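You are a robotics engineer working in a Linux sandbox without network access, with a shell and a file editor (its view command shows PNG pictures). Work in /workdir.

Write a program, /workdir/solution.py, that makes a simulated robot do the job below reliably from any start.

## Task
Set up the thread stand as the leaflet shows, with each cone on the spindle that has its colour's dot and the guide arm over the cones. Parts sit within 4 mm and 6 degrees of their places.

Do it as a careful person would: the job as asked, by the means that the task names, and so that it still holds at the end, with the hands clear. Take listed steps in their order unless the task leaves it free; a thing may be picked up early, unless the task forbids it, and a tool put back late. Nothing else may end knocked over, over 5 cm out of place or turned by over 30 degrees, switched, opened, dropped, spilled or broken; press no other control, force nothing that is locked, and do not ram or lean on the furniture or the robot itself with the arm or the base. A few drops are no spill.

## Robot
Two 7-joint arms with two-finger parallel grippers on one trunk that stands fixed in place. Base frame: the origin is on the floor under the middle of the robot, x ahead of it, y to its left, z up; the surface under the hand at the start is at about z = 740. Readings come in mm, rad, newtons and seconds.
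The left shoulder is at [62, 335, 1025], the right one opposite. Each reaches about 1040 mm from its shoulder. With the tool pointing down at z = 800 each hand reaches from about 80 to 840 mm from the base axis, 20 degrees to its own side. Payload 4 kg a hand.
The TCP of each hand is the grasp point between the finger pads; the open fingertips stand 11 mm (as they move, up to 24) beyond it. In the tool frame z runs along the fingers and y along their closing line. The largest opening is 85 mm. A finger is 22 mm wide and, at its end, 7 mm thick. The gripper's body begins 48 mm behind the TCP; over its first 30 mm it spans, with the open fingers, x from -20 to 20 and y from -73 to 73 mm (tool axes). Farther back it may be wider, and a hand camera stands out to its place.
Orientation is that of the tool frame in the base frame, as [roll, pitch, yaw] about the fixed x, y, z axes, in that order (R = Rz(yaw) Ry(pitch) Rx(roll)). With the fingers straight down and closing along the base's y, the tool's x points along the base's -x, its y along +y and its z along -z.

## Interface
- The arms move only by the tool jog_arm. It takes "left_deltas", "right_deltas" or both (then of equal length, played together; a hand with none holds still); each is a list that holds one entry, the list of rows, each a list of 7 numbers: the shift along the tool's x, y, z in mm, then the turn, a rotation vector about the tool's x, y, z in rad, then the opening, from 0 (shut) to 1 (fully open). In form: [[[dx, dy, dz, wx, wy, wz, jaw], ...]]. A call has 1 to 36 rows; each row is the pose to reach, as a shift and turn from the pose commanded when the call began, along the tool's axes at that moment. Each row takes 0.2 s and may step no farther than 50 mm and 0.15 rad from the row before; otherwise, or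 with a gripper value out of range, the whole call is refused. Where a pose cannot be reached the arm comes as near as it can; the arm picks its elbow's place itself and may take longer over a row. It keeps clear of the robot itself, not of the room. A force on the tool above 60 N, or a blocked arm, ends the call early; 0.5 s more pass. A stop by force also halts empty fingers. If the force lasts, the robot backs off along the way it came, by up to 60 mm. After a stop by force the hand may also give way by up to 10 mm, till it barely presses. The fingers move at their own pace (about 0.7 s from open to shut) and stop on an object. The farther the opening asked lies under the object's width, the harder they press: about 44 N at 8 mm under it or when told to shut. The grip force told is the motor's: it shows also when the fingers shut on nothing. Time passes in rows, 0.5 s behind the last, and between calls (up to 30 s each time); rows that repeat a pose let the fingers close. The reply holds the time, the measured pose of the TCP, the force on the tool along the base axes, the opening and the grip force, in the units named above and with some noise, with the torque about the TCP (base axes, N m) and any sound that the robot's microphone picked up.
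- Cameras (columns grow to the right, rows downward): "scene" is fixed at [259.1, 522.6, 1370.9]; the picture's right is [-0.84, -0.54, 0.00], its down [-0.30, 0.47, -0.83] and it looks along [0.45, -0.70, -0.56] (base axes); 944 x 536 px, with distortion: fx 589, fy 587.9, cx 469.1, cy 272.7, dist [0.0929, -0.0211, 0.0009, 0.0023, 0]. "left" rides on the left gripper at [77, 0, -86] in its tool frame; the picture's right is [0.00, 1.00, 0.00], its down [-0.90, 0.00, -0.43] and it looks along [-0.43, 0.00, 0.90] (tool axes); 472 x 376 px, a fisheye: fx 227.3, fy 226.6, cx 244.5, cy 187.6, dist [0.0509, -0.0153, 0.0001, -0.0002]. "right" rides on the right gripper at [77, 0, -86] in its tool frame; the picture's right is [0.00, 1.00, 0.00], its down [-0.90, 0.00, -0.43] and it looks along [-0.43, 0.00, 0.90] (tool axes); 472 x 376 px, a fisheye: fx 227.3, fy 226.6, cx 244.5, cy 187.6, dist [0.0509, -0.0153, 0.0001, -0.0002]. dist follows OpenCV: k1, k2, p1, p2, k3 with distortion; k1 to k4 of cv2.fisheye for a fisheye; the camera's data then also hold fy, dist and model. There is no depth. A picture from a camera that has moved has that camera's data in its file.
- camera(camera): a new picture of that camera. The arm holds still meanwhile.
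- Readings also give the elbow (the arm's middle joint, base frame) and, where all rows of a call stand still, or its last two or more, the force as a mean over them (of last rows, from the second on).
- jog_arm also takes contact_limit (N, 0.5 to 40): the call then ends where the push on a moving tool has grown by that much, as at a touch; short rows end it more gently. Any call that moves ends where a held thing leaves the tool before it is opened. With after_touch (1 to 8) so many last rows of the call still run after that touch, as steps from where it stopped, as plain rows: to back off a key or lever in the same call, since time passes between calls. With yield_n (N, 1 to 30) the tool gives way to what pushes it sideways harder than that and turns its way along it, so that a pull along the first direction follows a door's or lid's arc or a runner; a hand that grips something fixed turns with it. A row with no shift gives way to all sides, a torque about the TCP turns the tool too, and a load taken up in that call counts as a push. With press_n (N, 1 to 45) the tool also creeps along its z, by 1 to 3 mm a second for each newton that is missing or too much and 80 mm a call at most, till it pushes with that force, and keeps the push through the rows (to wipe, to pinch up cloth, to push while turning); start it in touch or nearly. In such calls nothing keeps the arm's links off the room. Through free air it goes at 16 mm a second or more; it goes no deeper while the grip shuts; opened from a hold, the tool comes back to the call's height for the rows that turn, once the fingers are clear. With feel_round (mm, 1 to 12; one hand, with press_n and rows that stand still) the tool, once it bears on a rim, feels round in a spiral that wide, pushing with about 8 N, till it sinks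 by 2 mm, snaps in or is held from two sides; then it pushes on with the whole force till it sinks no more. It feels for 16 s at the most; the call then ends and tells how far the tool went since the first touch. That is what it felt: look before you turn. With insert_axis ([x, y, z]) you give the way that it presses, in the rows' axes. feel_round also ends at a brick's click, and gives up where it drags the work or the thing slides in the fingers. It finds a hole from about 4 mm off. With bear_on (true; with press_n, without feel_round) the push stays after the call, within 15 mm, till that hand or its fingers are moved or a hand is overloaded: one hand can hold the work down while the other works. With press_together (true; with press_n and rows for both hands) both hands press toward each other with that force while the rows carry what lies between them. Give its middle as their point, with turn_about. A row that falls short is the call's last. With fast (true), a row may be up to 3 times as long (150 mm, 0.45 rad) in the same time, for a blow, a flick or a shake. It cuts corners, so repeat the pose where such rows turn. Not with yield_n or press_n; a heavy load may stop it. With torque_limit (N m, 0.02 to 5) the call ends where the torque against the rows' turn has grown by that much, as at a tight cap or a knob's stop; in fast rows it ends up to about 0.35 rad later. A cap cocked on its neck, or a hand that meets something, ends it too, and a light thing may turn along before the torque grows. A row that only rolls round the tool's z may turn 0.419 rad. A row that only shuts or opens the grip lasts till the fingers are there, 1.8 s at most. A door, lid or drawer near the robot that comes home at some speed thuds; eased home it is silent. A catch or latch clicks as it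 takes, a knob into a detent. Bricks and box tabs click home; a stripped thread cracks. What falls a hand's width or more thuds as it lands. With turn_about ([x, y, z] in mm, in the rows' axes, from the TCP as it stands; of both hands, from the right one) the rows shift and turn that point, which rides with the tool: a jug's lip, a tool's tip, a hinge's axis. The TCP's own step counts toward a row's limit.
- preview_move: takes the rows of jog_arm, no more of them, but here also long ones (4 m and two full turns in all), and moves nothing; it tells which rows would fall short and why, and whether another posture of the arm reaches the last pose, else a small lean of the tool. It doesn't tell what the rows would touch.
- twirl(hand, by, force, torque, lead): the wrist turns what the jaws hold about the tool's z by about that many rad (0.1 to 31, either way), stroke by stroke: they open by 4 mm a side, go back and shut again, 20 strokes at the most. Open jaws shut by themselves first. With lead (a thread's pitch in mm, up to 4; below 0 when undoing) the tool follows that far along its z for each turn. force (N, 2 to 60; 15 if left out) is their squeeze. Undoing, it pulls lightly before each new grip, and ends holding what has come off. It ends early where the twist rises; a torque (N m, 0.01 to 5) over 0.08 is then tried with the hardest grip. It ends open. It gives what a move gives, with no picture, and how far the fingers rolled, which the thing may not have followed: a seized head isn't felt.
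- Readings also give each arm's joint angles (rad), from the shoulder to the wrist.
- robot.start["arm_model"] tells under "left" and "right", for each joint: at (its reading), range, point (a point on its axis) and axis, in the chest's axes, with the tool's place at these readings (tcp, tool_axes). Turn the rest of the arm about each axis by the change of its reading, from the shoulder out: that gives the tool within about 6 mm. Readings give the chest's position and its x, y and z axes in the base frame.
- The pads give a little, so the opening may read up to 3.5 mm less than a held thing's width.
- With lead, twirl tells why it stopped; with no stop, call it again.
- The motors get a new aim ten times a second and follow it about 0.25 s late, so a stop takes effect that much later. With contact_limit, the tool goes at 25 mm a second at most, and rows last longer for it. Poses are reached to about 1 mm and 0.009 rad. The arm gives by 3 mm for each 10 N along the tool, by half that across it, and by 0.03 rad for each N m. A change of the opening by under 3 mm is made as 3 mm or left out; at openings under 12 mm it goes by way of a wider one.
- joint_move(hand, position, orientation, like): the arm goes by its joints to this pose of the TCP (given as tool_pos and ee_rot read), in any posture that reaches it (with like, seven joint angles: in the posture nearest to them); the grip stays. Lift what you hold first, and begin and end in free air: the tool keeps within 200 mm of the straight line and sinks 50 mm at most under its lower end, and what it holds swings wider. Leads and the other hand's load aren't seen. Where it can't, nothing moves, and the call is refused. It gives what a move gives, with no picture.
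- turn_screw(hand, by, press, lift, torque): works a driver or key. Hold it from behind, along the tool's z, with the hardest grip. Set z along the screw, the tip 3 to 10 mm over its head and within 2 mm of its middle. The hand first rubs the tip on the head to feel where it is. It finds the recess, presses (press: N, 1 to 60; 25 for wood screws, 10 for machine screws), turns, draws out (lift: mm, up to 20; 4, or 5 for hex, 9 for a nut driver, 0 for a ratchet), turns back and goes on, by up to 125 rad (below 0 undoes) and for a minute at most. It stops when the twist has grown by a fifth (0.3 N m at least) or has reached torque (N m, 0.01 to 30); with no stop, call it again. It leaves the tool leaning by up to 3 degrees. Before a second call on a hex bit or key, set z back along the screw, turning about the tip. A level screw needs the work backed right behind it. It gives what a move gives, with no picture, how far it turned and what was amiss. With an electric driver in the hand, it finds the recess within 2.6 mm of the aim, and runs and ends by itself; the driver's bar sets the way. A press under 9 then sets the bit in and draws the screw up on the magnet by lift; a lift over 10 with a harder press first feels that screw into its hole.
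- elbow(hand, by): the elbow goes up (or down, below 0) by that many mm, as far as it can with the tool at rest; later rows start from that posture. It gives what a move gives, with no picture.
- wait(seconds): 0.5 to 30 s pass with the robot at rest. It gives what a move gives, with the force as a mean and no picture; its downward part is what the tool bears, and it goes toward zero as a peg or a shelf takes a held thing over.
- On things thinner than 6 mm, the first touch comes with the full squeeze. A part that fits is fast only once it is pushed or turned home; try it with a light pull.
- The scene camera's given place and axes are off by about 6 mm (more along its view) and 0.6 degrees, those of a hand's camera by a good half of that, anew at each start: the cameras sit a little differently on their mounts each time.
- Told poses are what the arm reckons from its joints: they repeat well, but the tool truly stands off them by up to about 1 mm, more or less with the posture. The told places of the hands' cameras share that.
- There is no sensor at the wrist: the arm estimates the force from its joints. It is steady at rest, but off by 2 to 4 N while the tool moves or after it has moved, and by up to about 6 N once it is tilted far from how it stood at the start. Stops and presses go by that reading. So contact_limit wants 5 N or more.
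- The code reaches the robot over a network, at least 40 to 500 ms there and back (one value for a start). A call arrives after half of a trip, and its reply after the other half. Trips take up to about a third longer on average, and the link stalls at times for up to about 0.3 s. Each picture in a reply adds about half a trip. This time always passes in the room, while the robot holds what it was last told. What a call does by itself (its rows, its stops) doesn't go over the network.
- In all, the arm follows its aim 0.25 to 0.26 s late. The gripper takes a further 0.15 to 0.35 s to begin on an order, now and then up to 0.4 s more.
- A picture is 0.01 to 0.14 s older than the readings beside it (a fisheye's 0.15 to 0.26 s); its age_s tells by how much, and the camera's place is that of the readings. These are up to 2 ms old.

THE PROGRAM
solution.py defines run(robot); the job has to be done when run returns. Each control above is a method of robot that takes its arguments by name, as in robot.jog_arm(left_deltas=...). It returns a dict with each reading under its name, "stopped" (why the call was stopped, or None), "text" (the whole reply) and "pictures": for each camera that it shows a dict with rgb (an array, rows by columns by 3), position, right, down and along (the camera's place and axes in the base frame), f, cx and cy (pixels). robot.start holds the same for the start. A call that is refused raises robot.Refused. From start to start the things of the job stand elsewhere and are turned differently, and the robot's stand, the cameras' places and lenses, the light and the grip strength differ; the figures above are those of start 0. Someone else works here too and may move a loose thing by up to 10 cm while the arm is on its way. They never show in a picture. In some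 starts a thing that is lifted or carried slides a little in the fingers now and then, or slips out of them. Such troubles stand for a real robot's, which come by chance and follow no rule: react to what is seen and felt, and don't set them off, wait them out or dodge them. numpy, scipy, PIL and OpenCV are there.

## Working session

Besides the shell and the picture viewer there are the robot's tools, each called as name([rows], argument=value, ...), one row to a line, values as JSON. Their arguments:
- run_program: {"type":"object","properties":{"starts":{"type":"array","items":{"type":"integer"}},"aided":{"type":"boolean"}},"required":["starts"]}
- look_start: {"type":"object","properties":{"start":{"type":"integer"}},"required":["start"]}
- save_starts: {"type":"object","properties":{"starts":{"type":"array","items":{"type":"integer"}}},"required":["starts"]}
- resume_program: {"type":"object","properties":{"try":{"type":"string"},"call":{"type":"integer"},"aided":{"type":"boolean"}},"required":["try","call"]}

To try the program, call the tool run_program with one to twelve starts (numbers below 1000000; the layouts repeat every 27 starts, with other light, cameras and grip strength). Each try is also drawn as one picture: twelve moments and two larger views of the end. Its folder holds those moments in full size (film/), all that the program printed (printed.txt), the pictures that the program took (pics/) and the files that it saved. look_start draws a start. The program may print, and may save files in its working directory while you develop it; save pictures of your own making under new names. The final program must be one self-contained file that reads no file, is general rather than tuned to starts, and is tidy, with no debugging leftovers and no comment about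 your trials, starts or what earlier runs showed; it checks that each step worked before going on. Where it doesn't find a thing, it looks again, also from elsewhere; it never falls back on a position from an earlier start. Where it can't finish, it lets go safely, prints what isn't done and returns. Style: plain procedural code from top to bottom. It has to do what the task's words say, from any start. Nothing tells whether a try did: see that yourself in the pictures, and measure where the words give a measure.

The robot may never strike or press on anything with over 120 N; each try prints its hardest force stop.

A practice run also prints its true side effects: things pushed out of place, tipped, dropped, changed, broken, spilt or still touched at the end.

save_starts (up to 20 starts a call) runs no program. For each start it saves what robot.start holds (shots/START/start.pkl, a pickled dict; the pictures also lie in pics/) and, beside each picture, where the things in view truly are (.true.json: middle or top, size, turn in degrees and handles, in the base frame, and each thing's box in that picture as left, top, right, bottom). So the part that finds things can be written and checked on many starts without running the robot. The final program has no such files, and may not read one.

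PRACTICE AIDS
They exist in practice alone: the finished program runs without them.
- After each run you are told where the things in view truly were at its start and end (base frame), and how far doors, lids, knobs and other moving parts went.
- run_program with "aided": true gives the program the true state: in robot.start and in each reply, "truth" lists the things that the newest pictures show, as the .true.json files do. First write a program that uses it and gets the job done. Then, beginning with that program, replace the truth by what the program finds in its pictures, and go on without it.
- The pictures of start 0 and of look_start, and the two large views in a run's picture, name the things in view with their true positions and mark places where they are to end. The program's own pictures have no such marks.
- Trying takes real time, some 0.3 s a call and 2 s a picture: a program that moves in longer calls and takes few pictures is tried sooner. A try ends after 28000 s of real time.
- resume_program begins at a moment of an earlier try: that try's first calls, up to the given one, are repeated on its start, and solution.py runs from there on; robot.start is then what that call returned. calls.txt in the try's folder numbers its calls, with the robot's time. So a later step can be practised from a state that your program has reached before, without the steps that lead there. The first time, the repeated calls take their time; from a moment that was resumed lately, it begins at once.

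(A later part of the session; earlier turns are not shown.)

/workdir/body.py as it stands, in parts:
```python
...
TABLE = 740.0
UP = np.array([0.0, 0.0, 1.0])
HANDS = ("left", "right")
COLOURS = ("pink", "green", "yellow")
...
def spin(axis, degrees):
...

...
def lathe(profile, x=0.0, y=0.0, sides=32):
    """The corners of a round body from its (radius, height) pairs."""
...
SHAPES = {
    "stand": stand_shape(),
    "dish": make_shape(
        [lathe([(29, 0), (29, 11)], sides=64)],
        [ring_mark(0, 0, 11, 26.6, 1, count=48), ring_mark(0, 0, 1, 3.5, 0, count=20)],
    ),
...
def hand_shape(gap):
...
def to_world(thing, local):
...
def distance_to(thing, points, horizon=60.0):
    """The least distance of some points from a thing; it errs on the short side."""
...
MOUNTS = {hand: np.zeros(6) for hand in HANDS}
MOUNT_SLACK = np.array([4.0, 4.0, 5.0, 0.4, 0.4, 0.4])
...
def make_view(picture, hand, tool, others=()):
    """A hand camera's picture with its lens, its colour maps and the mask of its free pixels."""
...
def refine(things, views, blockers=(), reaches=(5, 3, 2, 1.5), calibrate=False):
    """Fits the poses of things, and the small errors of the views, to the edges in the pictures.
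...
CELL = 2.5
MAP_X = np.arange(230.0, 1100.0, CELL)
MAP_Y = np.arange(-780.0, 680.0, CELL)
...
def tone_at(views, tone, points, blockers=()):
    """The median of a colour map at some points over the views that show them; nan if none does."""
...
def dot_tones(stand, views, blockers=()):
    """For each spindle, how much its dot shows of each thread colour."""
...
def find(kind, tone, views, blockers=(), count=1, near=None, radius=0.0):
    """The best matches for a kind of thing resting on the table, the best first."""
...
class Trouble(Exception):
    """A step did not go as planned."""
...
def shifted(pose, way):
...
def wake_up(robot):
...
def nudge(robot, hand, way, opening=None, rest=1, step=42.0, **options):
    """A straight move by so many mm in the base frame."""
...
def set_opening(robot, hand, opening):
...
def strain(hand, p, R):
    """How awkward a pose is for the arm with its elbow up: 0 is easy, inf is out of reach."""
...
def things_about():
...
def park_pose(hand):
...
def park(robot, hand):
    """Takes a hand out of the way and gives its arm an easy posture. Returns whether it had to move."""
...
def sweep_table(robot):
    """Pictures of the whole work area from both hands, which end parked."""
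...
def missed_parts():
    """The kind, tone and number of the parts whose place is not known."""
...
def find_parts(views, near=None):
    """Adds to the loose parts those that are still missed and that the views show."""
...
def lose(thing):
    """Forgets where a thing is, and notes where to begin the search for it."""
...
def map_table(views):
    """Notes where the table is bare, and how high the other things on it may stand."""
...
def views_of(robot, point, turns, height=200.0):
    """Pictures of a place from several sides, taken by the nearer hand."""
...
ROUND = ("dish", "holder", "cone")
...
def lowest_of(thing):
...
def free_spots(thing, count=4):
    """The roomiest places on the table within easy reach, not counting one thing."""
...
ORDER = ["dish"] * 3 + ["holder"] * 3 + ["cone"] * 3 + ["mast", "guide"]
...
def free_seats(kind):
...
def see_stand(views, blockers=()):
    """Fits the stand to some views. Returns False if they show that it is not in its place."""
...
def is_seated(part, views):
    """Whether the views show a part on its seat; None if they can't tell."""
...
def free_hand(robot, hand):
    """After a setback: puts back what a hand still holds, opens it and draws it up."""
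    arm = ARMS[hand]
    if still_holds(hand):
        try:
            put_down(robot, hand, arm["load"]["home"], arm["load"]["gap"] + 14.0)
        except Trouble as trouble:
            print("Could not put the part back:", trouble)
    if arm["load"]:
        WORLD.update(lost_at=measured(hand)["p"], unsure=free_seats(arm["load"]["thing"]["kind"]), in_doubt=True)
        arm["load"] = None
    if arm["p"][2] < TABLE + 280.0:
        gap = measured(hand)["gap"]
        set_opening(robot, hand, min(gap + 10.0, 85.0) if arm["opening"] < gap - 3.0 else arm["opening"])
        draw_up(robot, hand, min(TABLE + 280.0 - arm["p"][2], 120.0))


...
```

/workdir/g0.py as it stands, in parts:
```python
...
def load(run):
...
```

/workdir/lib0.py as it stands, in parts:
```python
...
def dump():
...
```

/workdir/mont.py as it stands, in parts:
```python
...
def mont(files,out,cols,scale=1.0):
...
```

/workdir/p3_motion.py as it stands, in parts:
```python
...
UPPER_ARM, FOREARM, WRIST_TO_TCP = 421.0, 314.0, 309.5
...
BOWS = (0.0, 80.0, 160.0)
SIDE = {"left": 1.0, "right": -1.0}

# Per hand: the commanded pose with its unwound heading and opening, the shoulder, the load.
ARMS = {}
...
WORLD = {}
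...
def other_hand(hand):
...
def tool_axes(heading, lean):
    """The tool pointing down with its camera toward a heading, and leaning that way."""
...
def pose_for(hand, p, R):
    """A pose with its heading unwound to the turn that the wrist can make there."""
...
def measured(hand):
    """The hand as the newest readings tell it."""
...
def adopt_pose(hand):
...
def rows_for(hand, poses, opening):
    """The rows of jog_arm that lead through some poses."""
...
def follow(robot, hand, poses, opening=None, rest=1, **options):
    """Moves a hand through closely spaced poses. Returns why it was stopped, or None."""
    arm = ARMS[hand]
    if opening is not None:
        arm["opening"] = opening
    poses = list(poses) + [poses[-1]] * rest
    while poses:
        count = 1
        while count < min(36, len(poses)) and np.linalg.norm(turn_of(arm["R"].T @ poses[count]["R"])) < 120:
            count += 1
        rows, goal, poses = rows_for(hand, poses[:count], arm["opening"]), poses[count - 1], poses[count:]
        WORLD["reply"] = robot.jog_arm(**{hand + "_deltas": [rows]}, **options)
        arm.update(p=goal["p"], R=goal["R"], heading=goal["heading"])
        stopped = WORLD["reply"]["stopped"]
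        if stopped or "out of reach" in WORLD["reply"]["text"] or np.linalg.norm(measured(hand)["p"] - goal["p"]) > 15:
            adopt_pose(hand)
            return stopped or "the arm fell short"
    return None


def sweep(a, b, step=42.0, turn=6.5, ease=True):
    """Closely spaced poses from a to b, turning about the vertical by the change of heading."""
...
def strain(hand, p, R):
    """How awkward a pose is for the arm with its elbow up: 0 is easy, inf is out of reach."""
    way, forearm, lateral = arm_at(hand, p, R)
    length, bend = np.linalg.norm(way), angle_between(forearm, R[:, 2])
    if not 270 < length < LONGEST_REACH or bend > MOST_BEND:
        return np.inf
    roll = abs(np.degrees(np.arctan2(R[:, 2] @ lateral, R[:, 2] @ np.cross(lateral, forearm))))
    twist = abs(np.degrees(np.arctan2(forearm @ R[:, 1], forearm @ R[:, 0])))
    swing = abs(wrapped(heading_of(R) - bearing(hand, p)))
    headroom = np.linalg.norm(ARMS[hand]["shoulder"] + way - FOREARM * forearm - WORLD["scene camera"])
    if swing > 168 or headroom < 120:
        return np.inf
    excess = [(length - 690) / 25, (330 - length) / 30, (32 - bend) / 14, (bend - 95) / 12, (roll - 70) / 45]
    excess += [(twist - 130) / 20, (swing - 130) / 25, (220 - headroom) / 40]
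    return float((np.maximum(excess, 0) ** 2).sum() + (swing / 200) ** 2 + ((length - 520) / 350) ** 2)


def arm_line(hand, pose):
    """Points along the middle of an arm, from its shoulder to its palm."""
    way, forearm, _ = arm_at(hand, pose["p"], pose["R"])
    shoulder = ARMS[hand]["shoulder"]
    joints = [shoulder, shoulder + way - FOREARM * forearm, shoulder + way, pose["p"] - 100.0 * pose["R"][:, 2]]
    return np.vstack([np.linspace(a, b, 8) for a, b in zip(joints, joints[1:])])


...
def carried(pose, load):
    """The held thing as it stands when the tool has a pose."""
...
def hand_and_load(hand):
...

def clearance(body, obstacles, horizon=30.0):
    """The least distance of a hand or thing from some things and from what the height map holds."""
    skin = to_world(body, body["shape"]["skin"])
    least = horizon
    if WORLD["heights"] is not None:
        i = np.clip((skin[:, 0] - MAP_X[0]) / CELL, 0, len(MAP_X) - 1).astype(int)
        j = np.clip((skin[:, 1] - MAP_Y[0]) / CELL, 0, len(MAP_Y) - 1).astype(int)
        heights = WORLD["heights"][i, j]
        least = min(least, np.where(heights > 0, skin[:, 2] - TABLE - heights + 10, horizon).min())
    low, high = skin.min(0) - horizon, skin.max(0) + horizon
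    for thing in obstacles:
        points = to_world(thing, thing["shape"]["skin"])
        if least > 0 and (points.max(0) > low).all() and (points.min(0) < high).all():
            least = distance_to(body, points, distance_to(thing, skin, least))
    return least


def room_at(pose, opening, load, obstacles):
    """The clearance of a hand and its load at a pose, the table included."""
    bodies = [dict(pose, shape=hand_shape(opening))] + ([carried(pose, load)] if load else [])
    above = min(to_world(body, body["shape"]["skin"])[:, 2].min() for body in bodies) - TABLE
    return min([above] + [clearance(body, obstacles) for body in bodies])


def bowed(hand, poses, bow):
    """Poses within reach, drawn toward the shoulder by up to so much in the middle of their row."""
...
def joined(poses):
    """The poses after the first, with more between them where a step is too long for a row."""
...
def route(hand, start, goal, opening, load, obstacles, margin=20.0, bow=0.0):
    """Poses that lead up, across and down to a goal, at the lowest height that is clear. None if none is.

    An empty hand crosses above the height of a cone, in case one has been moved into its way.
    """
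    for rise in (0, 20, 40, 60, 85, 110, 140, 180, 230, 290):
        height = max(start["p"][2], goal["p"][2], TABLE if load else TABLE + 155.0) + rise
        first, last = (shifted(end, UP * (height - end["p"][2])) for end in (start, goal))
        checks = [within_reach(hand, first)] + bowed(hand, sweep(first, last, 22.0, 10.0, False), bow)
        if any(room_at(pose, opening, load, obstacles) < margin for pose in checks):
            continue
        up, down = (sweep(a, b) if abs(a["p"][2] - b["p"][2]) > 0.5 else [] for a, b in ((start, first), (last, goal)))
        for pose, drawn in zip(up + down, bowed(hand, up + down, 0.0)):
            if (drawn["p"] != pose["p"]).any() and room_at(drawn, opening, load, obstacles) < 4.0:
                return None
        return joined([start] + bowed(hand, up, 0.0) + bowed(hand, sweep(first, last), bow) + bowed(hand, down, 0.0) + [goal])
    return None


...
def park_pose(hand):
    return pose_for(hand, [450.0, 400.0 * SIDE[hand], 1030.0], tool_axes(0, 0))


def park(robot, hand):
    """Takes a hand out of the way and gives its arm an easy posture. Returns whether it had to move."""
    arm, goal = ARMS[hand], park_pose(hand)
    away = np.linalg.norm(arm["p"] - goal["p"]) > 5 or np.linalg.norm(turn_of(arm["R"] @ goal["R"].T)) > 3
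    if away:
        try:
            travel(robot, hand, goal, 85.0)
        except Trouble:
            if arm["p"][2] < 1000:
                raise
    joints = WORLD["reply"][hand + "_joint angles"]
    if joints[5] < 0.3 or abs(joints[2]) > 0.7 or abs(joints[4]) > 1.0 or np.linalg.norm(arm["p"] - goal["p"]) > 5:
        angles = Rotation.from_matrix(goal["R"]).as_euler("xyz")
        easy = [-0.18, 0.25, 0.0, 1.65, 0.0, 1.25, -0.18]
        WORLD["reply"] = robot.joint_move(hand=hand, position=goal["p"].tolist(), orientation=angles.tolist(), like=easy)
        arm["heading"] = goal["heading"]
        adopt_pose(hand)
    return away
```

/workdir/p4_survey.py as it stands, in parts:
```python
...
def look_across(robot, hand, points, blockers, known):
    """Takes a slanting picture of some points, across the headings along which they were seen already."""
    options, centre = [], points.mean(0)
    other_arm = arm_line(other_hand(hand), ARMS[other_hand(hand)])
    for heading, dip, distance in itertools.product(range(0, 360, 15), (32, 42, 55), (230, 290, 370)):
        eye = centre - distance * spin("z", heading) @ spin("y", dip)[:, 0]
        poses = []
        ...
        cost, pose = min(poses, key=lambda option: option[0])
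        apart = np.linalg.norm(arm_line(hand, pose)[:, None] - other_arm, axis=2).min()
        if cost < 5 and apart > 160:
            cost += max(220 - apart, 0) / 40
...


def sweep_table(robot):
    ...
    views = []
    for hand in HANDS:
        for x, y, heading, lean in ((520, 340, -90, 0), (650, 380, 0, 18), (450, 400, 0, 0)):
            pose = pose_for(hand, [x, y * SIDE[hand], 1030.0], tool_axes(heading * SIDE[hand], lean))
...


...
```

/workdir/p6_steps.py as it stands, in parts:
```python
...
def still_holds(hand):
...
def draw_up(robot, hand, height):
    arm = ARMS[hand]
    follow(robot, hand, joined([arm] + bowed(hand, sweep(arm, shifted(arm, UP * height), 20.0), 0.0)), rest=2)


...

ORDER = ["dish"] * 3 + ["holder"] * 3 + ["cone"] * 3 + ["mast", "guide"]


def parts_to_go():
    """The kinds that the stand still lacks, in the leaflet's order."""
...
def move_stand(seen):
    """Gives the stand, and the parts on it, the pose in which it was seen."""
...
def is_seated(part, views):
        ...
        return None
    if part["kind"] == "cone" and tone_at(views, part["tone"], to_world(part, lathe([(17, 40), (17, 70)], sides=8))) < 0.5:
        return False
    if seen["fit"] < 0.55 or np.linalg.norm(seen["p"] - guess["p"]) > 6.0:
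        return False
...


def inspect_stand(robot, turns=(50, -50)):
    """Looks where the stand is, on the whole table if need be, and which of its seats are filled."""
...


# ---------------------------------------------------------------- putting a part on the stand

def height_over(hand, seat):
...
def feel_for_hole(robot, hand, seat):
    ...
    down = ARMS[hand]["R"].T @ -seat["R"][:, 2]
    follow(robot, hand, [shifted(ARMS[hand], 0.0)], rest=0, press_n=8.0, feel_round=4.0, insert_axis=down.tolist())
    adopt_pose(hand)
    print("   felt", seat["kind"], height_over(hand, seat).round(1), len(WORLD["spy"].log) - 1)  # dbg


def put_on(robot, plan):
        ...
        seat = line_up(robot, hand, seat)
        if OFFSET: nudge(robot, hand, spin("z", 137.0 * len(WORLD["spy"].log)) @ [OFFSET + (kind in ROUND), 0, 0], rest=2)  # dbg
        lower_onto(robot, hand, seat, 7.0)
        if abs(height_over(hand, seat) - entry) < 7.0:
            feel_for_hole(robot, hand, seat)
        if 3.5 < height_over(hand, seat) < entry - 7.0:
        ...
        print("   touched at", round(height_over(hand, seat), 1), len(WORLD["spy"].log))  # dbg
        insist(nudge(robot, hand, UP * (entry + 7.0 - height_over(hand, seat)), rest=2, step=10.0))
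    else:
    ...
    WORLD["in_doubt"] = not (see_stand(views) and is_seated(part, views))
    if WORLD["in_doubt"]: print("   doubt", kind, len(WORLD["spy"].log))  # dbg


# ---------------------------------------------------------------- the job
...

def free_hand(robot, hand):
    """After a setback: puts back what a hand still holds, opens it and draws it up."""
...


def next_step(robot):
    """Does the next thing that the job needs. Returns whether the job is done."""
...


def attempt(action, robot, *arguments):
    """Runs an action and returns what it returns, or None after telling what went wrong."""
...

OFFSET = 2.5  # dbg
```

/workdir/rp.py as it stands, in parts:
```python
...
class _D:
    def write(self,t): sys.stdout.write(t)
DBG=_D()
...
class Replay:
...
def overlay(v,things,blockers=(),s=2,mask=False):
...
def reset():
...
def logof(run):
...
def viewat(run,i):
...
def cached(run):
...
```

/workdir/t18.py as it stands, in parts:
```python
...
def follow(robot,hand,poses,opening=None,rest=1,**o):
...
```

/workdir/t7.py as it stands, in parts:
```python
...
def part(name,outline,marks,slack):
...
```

```bash
cd /workdir && mkdir -p old/r011 && cp p[1-6]_*.py old/r011/ && python3 - <<'E'
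import re
def sub(f,a,b):
    s=open(f).read(); assert s.count(a)==1,(f,a,s.count(a)); open(f,'w').write(s.replace(a,b))
f='p3_motion.py'
sub(f,'''SIDE = {"left": 1.0, "right": -1.0}
''','''SIDE = {"left": 1.0, "right": -1.0}
PARKS = {hand: np.array([450.0, 450.0 * SIDE[hand], 1030.0]) for hand in HANDS}
''')
sub(f,'''        rows, goal, poses = rows_for(hand, poses[:count], arm["opening"]), poses[count - 1], poses[count:]
        WORLD["reply"] = robot.jog_arm(**{hand + "_deltas": [rows]}, **options)
        arm.update(p=goal["p"], R=goal["R"], heading=goal["heading"])
        stopped = WORLD["reply"]["stopped"]
        if stopped or "out of reach" in WORLD["reply"]["text"] or np.linalg.norm(measured(hand)["p"] - goal["p"]) > 15:
            adopt_pose(hand)
            return stopped or "the arm fell short"
    return None
''','''        batch, goal, poses = poses[:count], poses[count - 1], poses[count:]
        reply = WORLD["reply"] = robot.jog_arm(**{hand + "_deltas": [rows_for(hand, batch, arm["opening"])]}, **options)
        arm.update(p=goal["p"], R=goal["R"], heading=goal["heading"])
        off = np.linalg.norm(measured(hand)["p"] - goal["p"])
        if reply["stopped"] or "out of reach" in reply["text"] or off > 18.0:
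            adopt_pose(hand)
            if "on the row's line" in reply["text"]:
                arm["R"] = min(batch, key=lambda pose: np.linalg.norm(pose["p"] - arm["p"]))["R"]
            return reply["stopped"] or "the arm fell short"
        if off > 2.5 and not poses and "contact_limit" not in options:
            arm["p"] = measured(hand)["p"]
    return None
''')
sub(f,'''    if swing > 168 or headroom < 120:
        return np.inf
''','''    aside = np.linalg.norm(np.array([p, p - WRIST_TO_TCP * R[:, 2]])[:, :2] - PARKS[other_hand(hand)][:2], axis=1).min()
    if swing > 168 or headroom < 100 or aside < 210:
        return np.inf
''')
sub(f,'''(220 - headroom) / 40]''','''(200 - headroom) / 40, (300 - aside) / 50]''')
sub(f,'''    """Points along the middle of an arm, from its shoulder to its palm."""''','''    """Points along the middle of an arm, from its shoulder to its fingers."""''')
sub(f,'''pose["p"] - 100.0 * pose["R"][:, 2]]
    return np.vstack([np.linspace(a, b, 8) for a, b in zip(joints, joints[1:])])
''','''pose["p"] - 30.0 * pose["R"][:, 2]]
    return np.vstack([np.linspace(a, b, 8) for a, b in zip(joints, joints[1:])])


def arm_gap(hand, pose):
    """How near the middle lines of the two arms come when one hand has a pose."""
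    other = other_hand(hand)
    return float(np.linalg.norm(arm_line(hand, pose)[:, None] - arm_line(other, ARMS[other]), axis=2).min())
''')
sub(f,'''def clearance(body, obstacles, horizon=30.0):
    """The least distance of a hand or thing from some things and from what the height map holds."""
    skin = to_world(body, body["shape"]["skin"])
    least = horizon
    if WORLD["heights"] is not None:
        i = np.clip((skin[:, 0] - MAP_X[0]) / CELL, 0, len(MAP_X) - 1).astype(int)
        j = np.clip((skin[:, 1] - MAP_Y[0]) / CELL, 0, len(MAP_Y) - 1).astype(int)
        heights = WORLD["heights"][i, j]
        least = min(least, np.where(heights > 0, skin[:, 2] - TABLE - heights + 10, horizon).min())
    low, high = skin.min(0) - horizon, skin.max(0) + horizon
    for thing in obstacles:
        points = to_world(thing, thing["shape"]["skin"])
        if least > 0 and (points.max(0) > low).all() and (points.min(0) < high).all():
            least = distance_to(body, points, distance_to(thing, skin, least))
    return least


def room_at(pose, opening, load, obstacles):
    """The clearance of a hand and its load at a pose, the table included."""
    bodies = [dict(pose, shape=hand_shape(opening))] + ([carried(pose, load)] if load else [])
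    above = min(to_world(body, body["shape"]["skin"])[:, 2].min() for body in bodies) - TABLE
    return min([above] + [clearance(body, obstacles) for body in bodies])
''','''def skin_of(body):
    return to_world(body, body["shape"]["skin"])


def gap_to(body, things, horizon=30.0):
    """The least distance of a hand or thing from some things."""
    skin, least = skin_of(body), horizon
    low, high = skin.min(0) - horizon, skin.max(0) + horizon
    for thing in things:
        points = skin_of(thing)
        if least > 0 and (points.max(0) > low).all() and (points.min(0) < high).all():
            least = distance_to(body, points, distance_to(thing, skin, least))
    return least


def clearance(body, obstacles, horizon=30.0):
    """The least distance of a hand or thing from some things and from what the height map holds."""
    if WORLD["heights"] is not None:
        skin = skin_of(body)
        i = np.clip((skin[:, 0] - MAP_X[0]) / CELL, 0, len(MAP_X) - 1).astype(int)
        j = np.clip((skin[:, 1] - MAP_Y[0]) / CELL, 0, len(MAP_Y) - 1).astype(int)
        heights = WORLD["heights"][i, j]
        horizon = min(horizon, np.where(heights > 0, skin[:, 2] - TABLE - heights + 10, horizon).min())
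    return gap_to(body, obstacles, horizon)


def bodies_at(pose, opening, load):
    return [dict(pose, shape=hand_shape(opening))] + ([carried(pose, load)] if load else [])


def room_at(pose, opening, load, obstacles):
    """The clearance of a hand and its load at a pose, the table included."""
    bodies = bodies_at(pose, opening, load)
    return min(min(skin_of(body)[:, 2].min() - TABLE, clearance(body, obstacles)) for body in bodies)


def keeps_apart(hand, poses, opening, load):
    """Whether a row of poses keeps a hand and its arm off the other arm, or at least takes them no nearer."""
    other, spare = hand_and_load(other_hand(hand)), []
    for pose in poses:
        gap = arm_gap(hand, pose)
        touch = min(gap_to(body, other) for body in bodies_at(pose, opening, load)) if gap < 330 else 30.0
        spare.append(min(gap - 150.0, touch - 25.0))
    return min(spare) >= min(spare[0] - 3.0, 0.0)
''')
sub(f,'''        return joined([start] + bowed(hand, up, 0.0) + bowed(hand, sweep(first, last), bow) + bowed(hand, down, 0.0) + [goal])
''','''        path = joined([start] + bowed(hand, up, 0.0) + bowed(hand, sweep(first, last), bow) + bowed(hand, down, 0.0) + [goal])
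        return path if keeps_apart(hand, [start] + path, opening, load) else None
''')
sub(f,'''    return pose_for(hand, [450.0, 400.0 * SIDE[hand], 1030.0], tool_axes(0, 0))''','''    return pose_for(hand, PARKS[hand], tool_axes(0, 0))''')
sub(f,'''            if arm["p"][2] < 1000:''','''            if arm["p"][2] < TABLE + 280.0:''')
sub(f,'''    away = np.linalg.norm(arm["p"] - goal["p"]) > 5 or''','''    away = np.linalg.norm(arm["p"] - goal["p"]) > 15 or''')
sub(f,'''abs(joints[4]) > 1.0 or np.linalg.norm(arm["p"] - goal["p"]) > 5:''','''abs(joints[4]) > 1.0 or np.linalg.norm(arm["p"] - goal["p"]) > 15:''')
f='p4_survey.py'
sub(f,'''    other_arm = arm_line(other_hand(hand), ARMS[other_hand(hand)])
''','')
sub(f,'''        apart = np.linalg.norm(arm_line(hand, pose)[:, None] - other_arm, axis=2).min()
        if cost < 5 and apart > 160:''','''        apart = arm_gap(hand, pose)
        if cost < 5 and apart > 160:''')
sub(f,'''(450, 400, 0, 0))''','''(450, 450, 0, 0))''')
E
grep -n "like=easy" -B3 p3_motion.py; python3 showlog.py 011_start9 0 45 j | grep -E "joint_move|450\. |449\.|450\.[0-9]" | cut -c1-220
```

```text
370-    if joints[5] < 0.3 or abs(joints[2]) > 0.7 or abs(joints[4]) > 1.0 or np.linalg.norm(arm["p"] - goal["p"]) > 15:
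371-        angles = Rotation.from_matrix(goal["R"]).as_euler("xyz")
372-        easy = [-0.18, 0.25, 0.0, 1.65, 0.0, 1.25, -0.18]
373:        WORLD["reply"] = robot.joint_move(hand=hand, position=goal["p"].tolist(), orientation=angles.tolist(), like=easy)
7 jog_arm left 9 [-190.21  -20.    -61.8     0.     -0.31    0.      1.  ] {} | t 14.3 [ 450.4  399.6 1030.1] F [-0.2 -0.4  0.5] gap 85.2 None [-0.09  0.23  0.11  1.65 -0.02  1.27  0.21]
16 jog_arm right 9 [-190.21   20.    -61.8     0.     -0.31    0.      1.  ] {} | t 28.8 [ 449.1 -399.8 1029.6] F [3.9 1.3 0.7] gap 85.2 None [-0.16  0.23  0.03  1.65 -0.01  1.26  0.19]
25 jog_arm left 13 [  50. -330.   -0.    0.   -0.    0.    1.] {} | t 39.8 [ 449.8  399.8 1030. ] F [ 0.4 -2.  -0.1] gap 85.2 None [-0.03  0.23  0.2   1.65 -0.05  1.26  0.23]
33 jog_arm right 13 [ 50. 330.  -0.   0.  -0.   0.   1.] {} | t 50.4 [ 449.3 -400.2 1029.6] F [ 2.5  0.2 -0.7] gap 85.2 None [-0.08  0.23  0.13  1.65 -0.03  1.26  0.21]
```

```bash
cd /workdir && python3 - <<'E'
def sub(f,a,b):
    s=open(f).read(); assert s.count(a)==1,(f,a,s.count(a)); open(f,'w').write(s.replace(a,b))
f='p6_steps.py'
sub(f,'''    if part["kind"] == "cone" and tone_at(views, part["tone"], to_world(part, lathe([(17, 40), (17, 70)], sides=8))) < 0.5:
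        return False
''','''    if part["kind"] == "cone":
        others = [t for t in things_about() if t is not part]
        thread = tone_at(views, part["tone"], to_world(part, lathe([(16, 50), (15, 80)], sides=8)), others)
        print("   tone", thread, file=DBG)  # dbg
        if thread < 0.4:
            return False
''')
E
cat > t20.py <<'E'
exec(open('/workdir/rp.py').read())
for run,idxs in (('011_start8',None),('011_start3',None),('011_start6',None)):
    st,log=logof(run)
    print(run,[ (i,l[1]['camera'][0]) for i,l in enumerate(log) if l[0]=='camera' and i>300][:40])
E
python3 t20.py; grep -a -n "seen guide" runs/011_start[36]/detail.txt | cut -c1-150; python3 -c "
import json;print(open('/workdir/runs/011_start3/printed.txt').read()[:900])"; ls runs/011_start3
```

```text
011_start8 [(307, 'r'), (309, 'r'), (313, 'r'), (316, 'r'), (323, 'l'), (326, 'l'), (327, 'r'), (334, 'r'), (341, 'l'), (344, 'l'), (345, 'r'), (351, 'r'), (355, 'l'), (358, 'l'), (359, 'r'), (365, 'r'), (370, 'r'), (373, 'r'), (376, 'r'), (379, 'r'), (382, 'r'), (385, 'l'), (388, 'l'), (391, 'l'), (394, 'r'), (397, 'r'), (400, 'r'), (403, 'l'), (406, 'l'), (411, 'r'), (414, 'r'), (419, 'r'), (423, 'r'), (429, 'r'), (432, 'r')]
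011_start3 [(303, 'r'), (304, 'l'), (313, 'l'), (319, 'r'), (321, 'r'), (325, 'r'), (328, 'r'), (332, 'l'), (335, 'l'), (336, 'r'), (345, 'r'), (350, 'r'), (353, 'r'), (359, 'l'), (362, 'l'), (365, 'l'), (368, 'l'), (371, 'l'), (374, 'l'), (378, 'r'), (381, 'r'), (384, 'r'), (387, 'l'), (390, 'l'), (395, 'r'), (398, 'r'), (403, 'r'), (407, 'r'), (413, 'r'), (416, 'r'), (421, 'l'), (424, 'l'), (427, 'l'), (430, 'l'), (433, 'l'), (436, 'l'), (439, 'r'), (442, 'r'), (445, 'r'), (448, 'l')]
011_start6 [(301, 'l'), (307, 'r'), (309, 'r'), (313, 'r'), (320, 'r'), (329, 'r'), (331, 'r'), (335, 'r'), (338, 'r'), (345, 'l'), (348, 'l'), (349, 'r'), (355, 'r'), (361, 'r'), (364, 'r')]
runs/011_start3/detail.txt:149:   seen guide [  1.77  44.74 194.39] [ 0.97  0.12 -0.11] 0.93 378 345
runs/011_start3/detail.txt:155:   seen guide [  1.98  44.85 194.98] [ 1.62  0.05 -0.06] 0.91 927 353
runs/011_start3/detail.txt:161:   seen guide [  2.13  44.74 194.51] [ 1.24  0.09 -0.04] 0.92 918 416
runs/011_start3/detail.txt:167:   seen guide [  1.96  44.76 194.48] [ 1.24  0.13 -0.09] 0.91 916 477
runs/011_start3/detail.txt:173:   seen guide [  2.07  44.88 194.51] [ 1.18  0.17 -0.06] 0.92 924 527
runs/011_start3/detail.txt:179:   seen guide [  1.53  45.04 195.32] [1.97 0.03 0.03] 0.94 766 588
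runs/011_start3/detail.txt:184:   seen guide [  1.64  44.93 195.25] [2.09 0.07 0.01] 0.93 765 647
runs/011_start6/detail.txt:166:   seen guide [  0.3   43.85 194.05] [ 1.65 -0.09  0.05] 0.95 253 355
runs/011_start6/detail.txt:172:   seen guide [  0.17  44.11 193.71] [ 1.18 -0.26  0.28] 0.91 1068 364
   felt dish 0.2 79
   felt dish -0.2 104
   felt dish -0.9 124
Setback: the holder has been moved a little
   at 134 placed 3
Setback: the holder has been moved a little
   at 142 placed 3
A cone is not on its seat.
   found [] [('cone', 'green', 1)] 408
Setback: no cone is to be seen
   at 408 placed 10
A holder is not on its seat.
   found [] [('cone', 'green', 1), ('holder', 'plain', 1)] 469
Setback: no holder is to be seen
   at 469 placed 9
   found [] [('cone', 'green', 1), ('holder', 'plain', 1)] 519
Setback: no holder is to be seen
   at 519 placed 9
A dish is not on its seat.
   found [] [('cone', 'green', 1), ('dish', 'plain', 1), ('holder', 'plain', 1)] 580
Setback: no dish is to be seen
   at 580 placed 8
A mast is not on its seat.
   found [] [('cone', 'green', 1), ('mast', 'plain', 1), ('dish', 'plain', 1), ('holder', 'plain', 1)] 639
Setback: no dish is to be seen
   at 6
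calls.txt
detail.txt
film
film.png
log.pkl
pics
printed.txt
solution.py
```

```bash
cd /workdir && cat > t20.py <<'E'
exec(open('/workdir/rp.py').read())
import io,contextlib
class Q:
    def write(s,t): s.t=getattr(s,'t','')+t
ims=[]
for run,sets in (('011_start8',[(370,373),(429,432)]),('011_start3',[(350,353),(413,416)]),('011_start6',[(361,364)])):
    cached(run); WORLD.update(loose=[],placed=[],unsure=[])
    for kind in ORDER:
        WORLD['placed'].append(free_seats(kind)[0])
    for idx in sets:
        views=[viewat(run,i) for i in idx]
        DBG=Q(); ok=see_stand(views); out=[]
        for part in WORLD['placed'][::-1][:5]:
            DBG=Q(); r=is_seated(part,views); 
            print(run,idx,ok,part['kind'],part['tone'],r,' '.join(DBG.t.split()[-7:])[:80])
        ims+=[overlay(v,things_about(),s=2) for v in views[:2]]
mont(ims[:6],'v/a.png',3,0.6)
E
python3 t20.py
```

```text
Traceback (most recent call last):
  File "/workdir/t20.py", line 7, in <module>
    cached(run); WORLD.update(loose=[],placed=[],unsure=[])
    ~~~~~~^^^^^
  File "<string>", line 59, in cached
  File "/workdir/p4_survey.py", line 141, in survey
    views += sweep_table(robot)
             ~~~~~~~~~~~^^^^^^^
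  File "/workdir/p4_survey.py", line 55, in sweep_table
    travel(robot, hand, pose, 85.0)
    ~~~~~~^^^^^^^^^^^^^^^^^^^^^^^^^
  File "/workdir/p3_motion.py", line 346, in travel
    return insist(follow(robot, hand, path, opening))
  File "/workdir/p3_motion.py", line 161, in insist
    raise Trouble(stopped)
Trouble: the arm fell short
```

View /workdir/v/a.png

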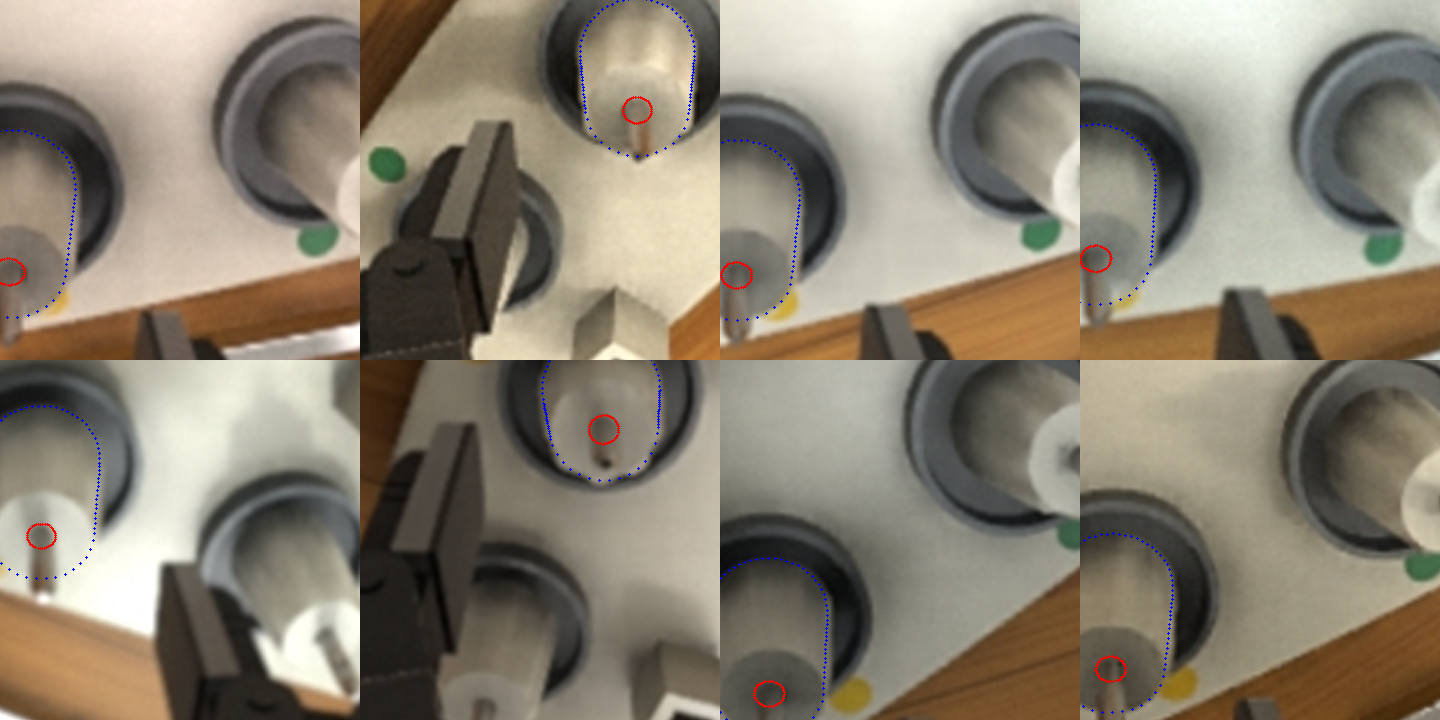

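```bash
cd /workdir && cat >> rp.py <<'E'
def cached(run):
    """survey from the logged pictures alone"""
    class S: log=[]
    if not os.path.exists(f'v/cache2_{run}.pkl'):
        reset(); st,log=logof(run); rb=Replay(run); wake_up(rb)
        first=next(i for i,l in enumerate(log) if 'contact_limit' in l[1])
        idx=[i for i in range(first) if log[i][0]=='camera'][:-1][:18]
        views=[make_view(st['pictures'][h],h,measured(h),[measured(other_hand(h))]) for h in HANDS]+[viewat(run,i) for i in idx]
        for v in views: v['slack']=MOUNT_SLACK
        stand=find('stand','plain',views[:12])[0]
        for v in views: del v['slack']
        refine([stand],views,reaches=(12,8,5,3),calibrate=True); WORLD['stand']=stand
        find_parts(views); refine(things_about(),views,calibrate=True); map_table(views)
        tones=dot_tones(stand,views,WORLD['loose']); WORLD['dots']=[COLOURS[k] for k in max(itertools.permutations(range(3)),key=lambda o:tones[range(3),o].sum())]
        for h in HANDS: ARMS[h].update(park_pose(h))
        pickle.dump((first,{k:v for k,v in WORLD.items() if k!='spy'},ARMS,MOUNTS,None),open(f'v/cache2_{run}.pkl','wb'))
    i,W,A,M,views=pickle.load(open(f'v/cache2_{run}.pkl','rb')); WORLD.update(W); ARMS.update(A); MOUNTS.update(M)
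    for t in things_about(): t['shape']=SHAPES[t['kind']]
    WORLD['spy']=S
E
python3 t20.py
```

```text
011_start8 (370, 373) True guide plain True 192.45] [-0.72 0.09 0.06] 0.96 1019 -1
011_start8 (370, 373) True mast plain None 118.] [0. 0. 0.] 0.0 0 -1
011_start8 (370, 373) True cone pink True 0. ] 0.86 208 -1 tone 1.0
011_start8 (370, 373) True cone yellow True -0. ] 0.93 187 -1 tone 0.9989652633666992
011_start8 (370, 373) True cone green True 0. ] 0.85 59 -1 tone nan
011_start8 (429, 432) True guide plain True [ 2.41 -0.07 -0.03] 0.85 805 -1
011_start8 (429, 432) True mast plain True 117.97] [1.1 0.93 0.15] 0.88 130 -1
011_start8 (429, 432) True cone pink True -0. ] 0.88 185 -1 tone 1.0
011_start8 (429, 432) True cone yellow True 0. ] 0.86 300 -1 tone 1.0
011_start8 (429, 432) True cone green True 0. ] 0.81 290 -1 tone 1.0
011_start3 (350, 353) True guide plain True [ 1.04 0.15 -0.08] 0.88 914 -1
011_start3 (350, 353) True mast plain True [ 0.54 0.92 -0.02] 0.83 167 -1
011_start3 (350, 353) True cone pink True -0. ] 0.86 270 -1 tone 1.0
011_start3 (350, 353) True cone yellow True 0. ] 0.91 290 -1 tone 1.0
011_start3 (350, 353) True cone green True -0. ] 0.91 224 -1 tone 1.0
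011_start3 (413, 416) True guide plain True [ 0.56 0.09 -0.08] 0.89 916 -1
011_start3 (413, 416) True mast plain True [ 0.62 1.25 -0.03] 0.69 178 -1
011_start3 (413, 416) True cone pink True 0. ] 0.83 296 -1 tone 1.0
011_start3 (413, 416) True cone yellow True -0. ] 0.9 269 -1 tone 1.0
011_start3 (413, 416) True cone green True -0. ] 0.92 222 -1 tone 1.0
011_start6 (361, 364) True guide plain True [ 0.9 -0.28 0.21] 0.9 1028 -1
011_start6 (361, 364) True mast plain True [ 0.75 -0.29 0.17] 0.8 165 -1
011_start6 (361, 364) True cone pink True -0. ] 0.81 237 -1 tone 1.0
011_start6 (361, 364) True cone yellow True -0. ] 0.78 373 -1 tone 0.9955417513847351
011_start6 (361, 364) True cone green True -0. ] 0.67 239 -1 tone 1.0
```

View /workdir/v/a.png

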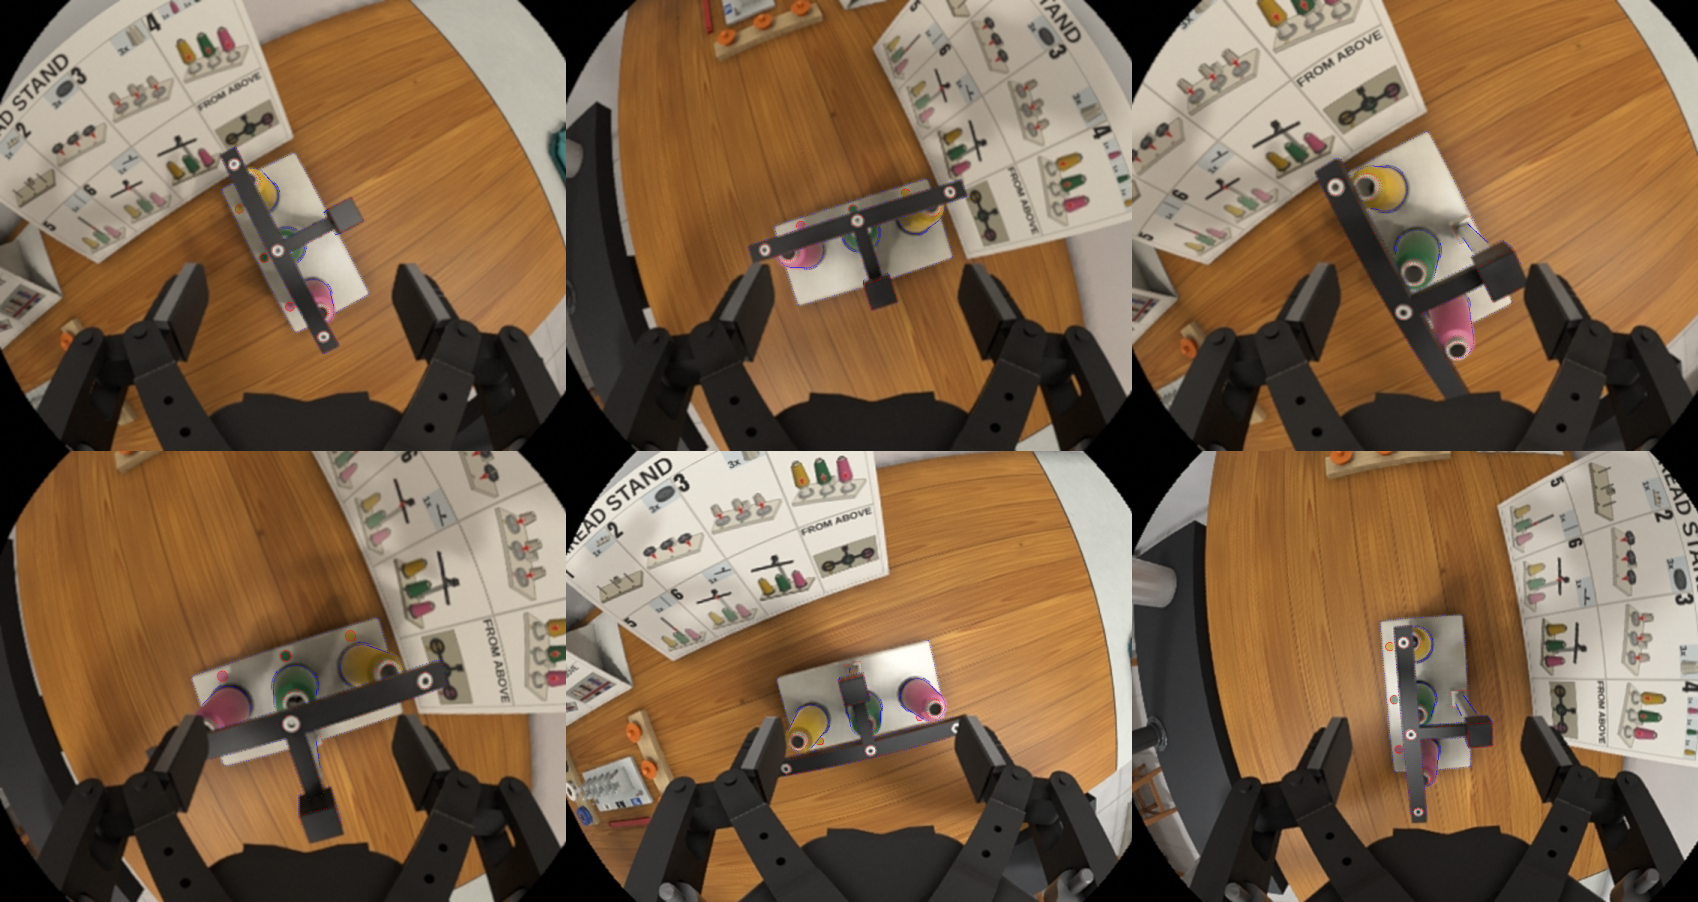

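```bash
cd /workdir && python3 - <<'E'
def sub(f,a,b):
    s=open(f).read(); assert s.count(a)==1,(f,a,s.count(a)); open(f,'w').write(s.replace(a,b))
def cut(f,a,b,new):
    s=open(f).read(); i=s.index(a); j=s.index(b,i); open(f,'w').write(s[:i]+new+s[j:])
f='p6_steps.py'
cut(f,'def inspect_stand(','# ---------------------------------------------------------------- putting a part','''def view_stand(robot):
    """Pictures of the stand, each time from other sides, and its place, from the whole table if need be."""
    stand = WORLD["stand"]
    views = views_of(robot, stand["p"], next(VIEWING_TURNS), 330.0 if len(parts_to_go()) < 3 else 260.0)
    if not (views and see_stand(views)):
        views += sweep_table(robot)
        for found in find("stand", "plain", views, WORLD["loose"]):
            ways = (found["R"], found["R"] @ spin("z", 180))
            move_stand(dict(found, R=max(ways, key=lambda R: np.trace(R.T @ stand["R"]))))
        if not see_stand(views):
            raise Trouble("the stand is not to be seen")
    return views


def topmost_parts():
    """The placed parts that nothing covers, or may cover."""
    tops = {(part["kind"] in ROUND, part["slot"]): part for part in WORLD["placed"] + WORLD["unsure"]}
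    return [part for part in WORLD["placed"] if any(part is top for top in tops.values())]


def inspect_stand(robot):
    """Brings the list of placed parts up to date. A part is struck off only if a second look agrees."""
    views = view_stand(robot)
    for seat in free_seats(parts_to_go()[0]) if parts_to_go() else []:
        if any((kind, tone) == (seat["kind"], seat["tone"]) for kind, tone, _ in missed_parts()) and is_seated(seat, views):
            print(f"The missed {seat['kind']} is on its seat.")
            WORLD.update(placed=WORLD["placed"] + [seat], unsure=[])
    absent = [part for part in topmost_parts() if is_seated(part, views) is False]
    if absent:
        views = view_stand(robot)
    for part in absent:
        if not is_seated(part, views):
            print(f"A {part['kind']} is not on its seat.")
            lose(part)
            WORLD["unsure"].append(part)
    WORLD["in_doubt"] = False


''')
sub(f,'''["mast", "guide"]

''','''["mast", "guide"]
VIEWING_TURNS = itertools.cycle([(50, -50), (0, 95, -95), (25, -70), (70, -25)])

''')
sub(f,'''    follow(robot, hand, [shifted(ARMS[hand], 0.0)], rest=0, press_n=8.0, feel_round=4.0, insert_axis=down.tolist())
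    adopt_pose(hand)
''','''    follow(robot, hand, [shifted(ARMS[hand], 0.0)], rest=0, press_n=8.0, feel_round=4.0, insert_axis=down.tolist())
    ARMS[hand]["p"] = measured(hand)["p"]
''')
sub(f,'''        if OFFSET: nudge(robot, hand, spin("z", 137.0 * len(WORLD["spy"].log)) @ [OFFSET + (kind in ROUND), 0, 0], rest=2)  # dbg
''','')
sub(f,'''        if abs(height_over(hand, seat) - entry) < 7.0:
''','''        if kind != "guide" and abs(height_over(hand, seat) - entry) < 7.0:
''')
sub(f,'''UP * (entry + 7.0 - height_over(hand, seat)), rest=2''','''UP * (entry + 12.0 - height_over(hand, seat)), rest=2''')
sub(f,'''    if WORLD["in_doubt"]: print("   doubt", kind, len(WORLD["spy"].log))  # dbg
''','''    if WORLD["in_doubt"]: print("   doubt", kind, len(WORLD["spy"].log))  # dbg
    park(robot, other_hand(hand))
''')
cut(f,'def free_hand(','def next_step(','''def leave_load(robot, hand):
    """Puts the load back where it was taken, else on a free spot, else lowers it till it rests."""
    load = ARMS[hand]["load"]
    attempt(park, robot, other_hand(hand))
    for spot in [load["thing"]["p"][:2]] + free_spots(load["thing"]):
        pose = pose_for(hand, load["home"]["p"] + np.r_[spot - load["thing"]["p"][:2], 0.0], load["home"]["R"])
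        if still_holds(hand) and strain(hand, pose["p"], pose["R"]) < 15.0:
            attempt(put_down, robot, hand, pose, load["gap"] + 14.0)
    if still_holds(hand):
        height = lowest_of(carried(measured(hand), load)) - TABLE
        nudge(robot, hand, -(height + 2.0) * UP, step=5.0, contact_limit=6.0)


def free_hand(robot, hand):
    """After a setback: sets down what a hand still holds, opens it and draws it up."""
    arm = ARMS[hand]
    if still_holds(hand):
        leave_load(robot, hand)
    if arm["load"]:
        WORLD.update(lost_at=measured(hand)["p"], unsure=free_seats(arm["load"]["thing"]["kind"]), in_doubt=True)
        arm["load"] = None
    gap = measured(hand)["gap"]
    if arm["opening"] < gap - 3.0:
        set_opening(robot, hand, min(gap + 10.0, 85.0))
    if arm["p"][2] < TABLE + 280.0:
        draw_up(robot, hand, min(TABLE + 290.0 - arm["p"][2], 120.0))


''')
sub(f,'''

OFFSET = 2.5  # dbg
''','')
sub(f,'''    follow(robot, hand, joined([arm] + bowed(hand, sweep(arm, shifted(arm, UP * height), 20.0), 0.0)), rest=2)
''','''    path = joined([arm] + bowed(hand, sweep(arm, shifted(arm, UP * height), 20.0), 0.0))
    if height > 80.0 and not keeps_apart(hand, [arm] + path, measured(hand)["gap"], None):
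        return draw_up(robot, hand, height - 20.0)
    return follow(robot, hand, path, rest=2)
''')
E
tail -5 p6_steps.py; sed -i 's/cached(f.010_start{s}.)/cached(f"010_start{s}")/' t18.py; (time python3 t18.py 0 1 2 3 5 6 7 8 9 10) 2>&1 | cut -c1-200
```

```text
        if len(WORLD["placed"]) > most:
            setbacks, most = 0, len(WORLD["placed"])
    for hand in HANDS:
        attempt(park, robot, hand)
    print("The stand is set up." if done else "Not done: " + ", ".join(parts_to_go() or ["the last check"]))
== 0 [ 676.85 -178.44  739.89] -88
   mast right 1.8 head -88 [(-30, 252, 47), (-105, 248, 38)] 0.3 0.3
   guide right 2.6 head 92 [(-15, 228, 31), (-105, 228, 31)] 0.2 0.3
   [3.6, 2.4, 0.8, 1.2, 0.7, 0.5, 0.5, 0.5, 0.3]
== 1 [583.28  -4.47 739.76] -85
   mast right 3.0 head -85 [(-15, 316, 58), (-105, 248, 38)] 0.4 0.4
   guide right 0.8 head 5 [(-105, 228, 31)] 0.2 0.6
   [5.2, 3.3, 1.2, 0.6, 0.4, 0.3, 0.7, 0.6, 0.4]
== 2 [697.21 115.34 739.59] 91
   mast left 1.3 head 91 [(0, 252, 47), (90, 248, 38)] 0.3 0.3
  no direct plan guide
   [2.6, 1.3, 1.1, 0.7, 0.7, 0.3, 0.5, 0.3, 0.4]
== 3 [611.49  -0.69 739.83] -95
   mast left 1.7 head 85 [(15, 316, 58), (105, 248, 38)] 0.3 0.4
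   guide right 0.9 head 85 [(-45, 288, 31), (-105, 288, 31)] 0.1 0.4
   [4.7, 3.7, 1.8, 0.7, 0.5, 0.4, 0.6, 0.5, 0.4]
== 5 [634.83  34.05 739.8 ] -87
  no direct plan dish
  no direct plan dish
  no direct plan dish
  no direct plan holder
  no direct plan holder
  no direct plan holder
   mast left 1.7 head 93 [(-30, 248, 38), (60, 252, 47)] 0.4 0.4
   guide right 1.8 head 93 [(-15, 228, 31), (-105, 228, 31)] 0.2 0.4
   [3.7, 0.5, 0.2]
== 6 [ 689.32 -139.62  739.74] -82
   mast left 1.4 head 98 [(-15, 312, 46), (75, 248, 38)] 0.4 0.4
  no direct plan guide
   [4.6, 3.6, 2.0, 0.9, 0.5, 0.5, 0.6, 0.5, 0.4]
== 7 [ 668.93 -161.63  739.74] -85
   mast left 1.5 head 95 [(30, 312, 46), (-30, 252, 47)] 0.4 0.3
  no direct plan guide
   [3.0, 2.0, 0.9, 0.9, 0.5, 0.4, 0.6, 0.4, 0.3]
== 8 [ 689.53 -122.32  739.83] 176
   mast left 1.4 head -184 [(75, 248, 38), (105, 248, 38)] 0.3 0.3
   guide right 0.9 head -4 [(-105, 228, 31), (-45, 288, 31)] 0.2 0.5
   [2.9, 1.1, 0.8, 0.9, 0.8, 0.5, 0.5, 0.4, 0.2]
== 9 [636.91 -43.76 739.87] -69
   mast left 2.7 head 111 [(45, 252, 47), (-15, 312, 46)] 0.3 0.3
  no direct plan guide
   [4.0, 3.0, 1.6, 0.7, 0.4, 0.3, 0.5, 0.4, 0.2]
== 10 [593.44 -74.39 739.71] -97
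   mast left 1.3 head 83 [(-30, 252, 47), (60, 252, 47)] 0.4 0.4
   guide right 0.4 head -7 [(-120, 228, 31)] 0.2 0.7
   [5.3, 3.4, 1.8, 0.7, 0.5, 0.3, 0.5, 0.5, 0.2]

real	6m25.028s
user	6m24.027s
sys	0m4.110s
```

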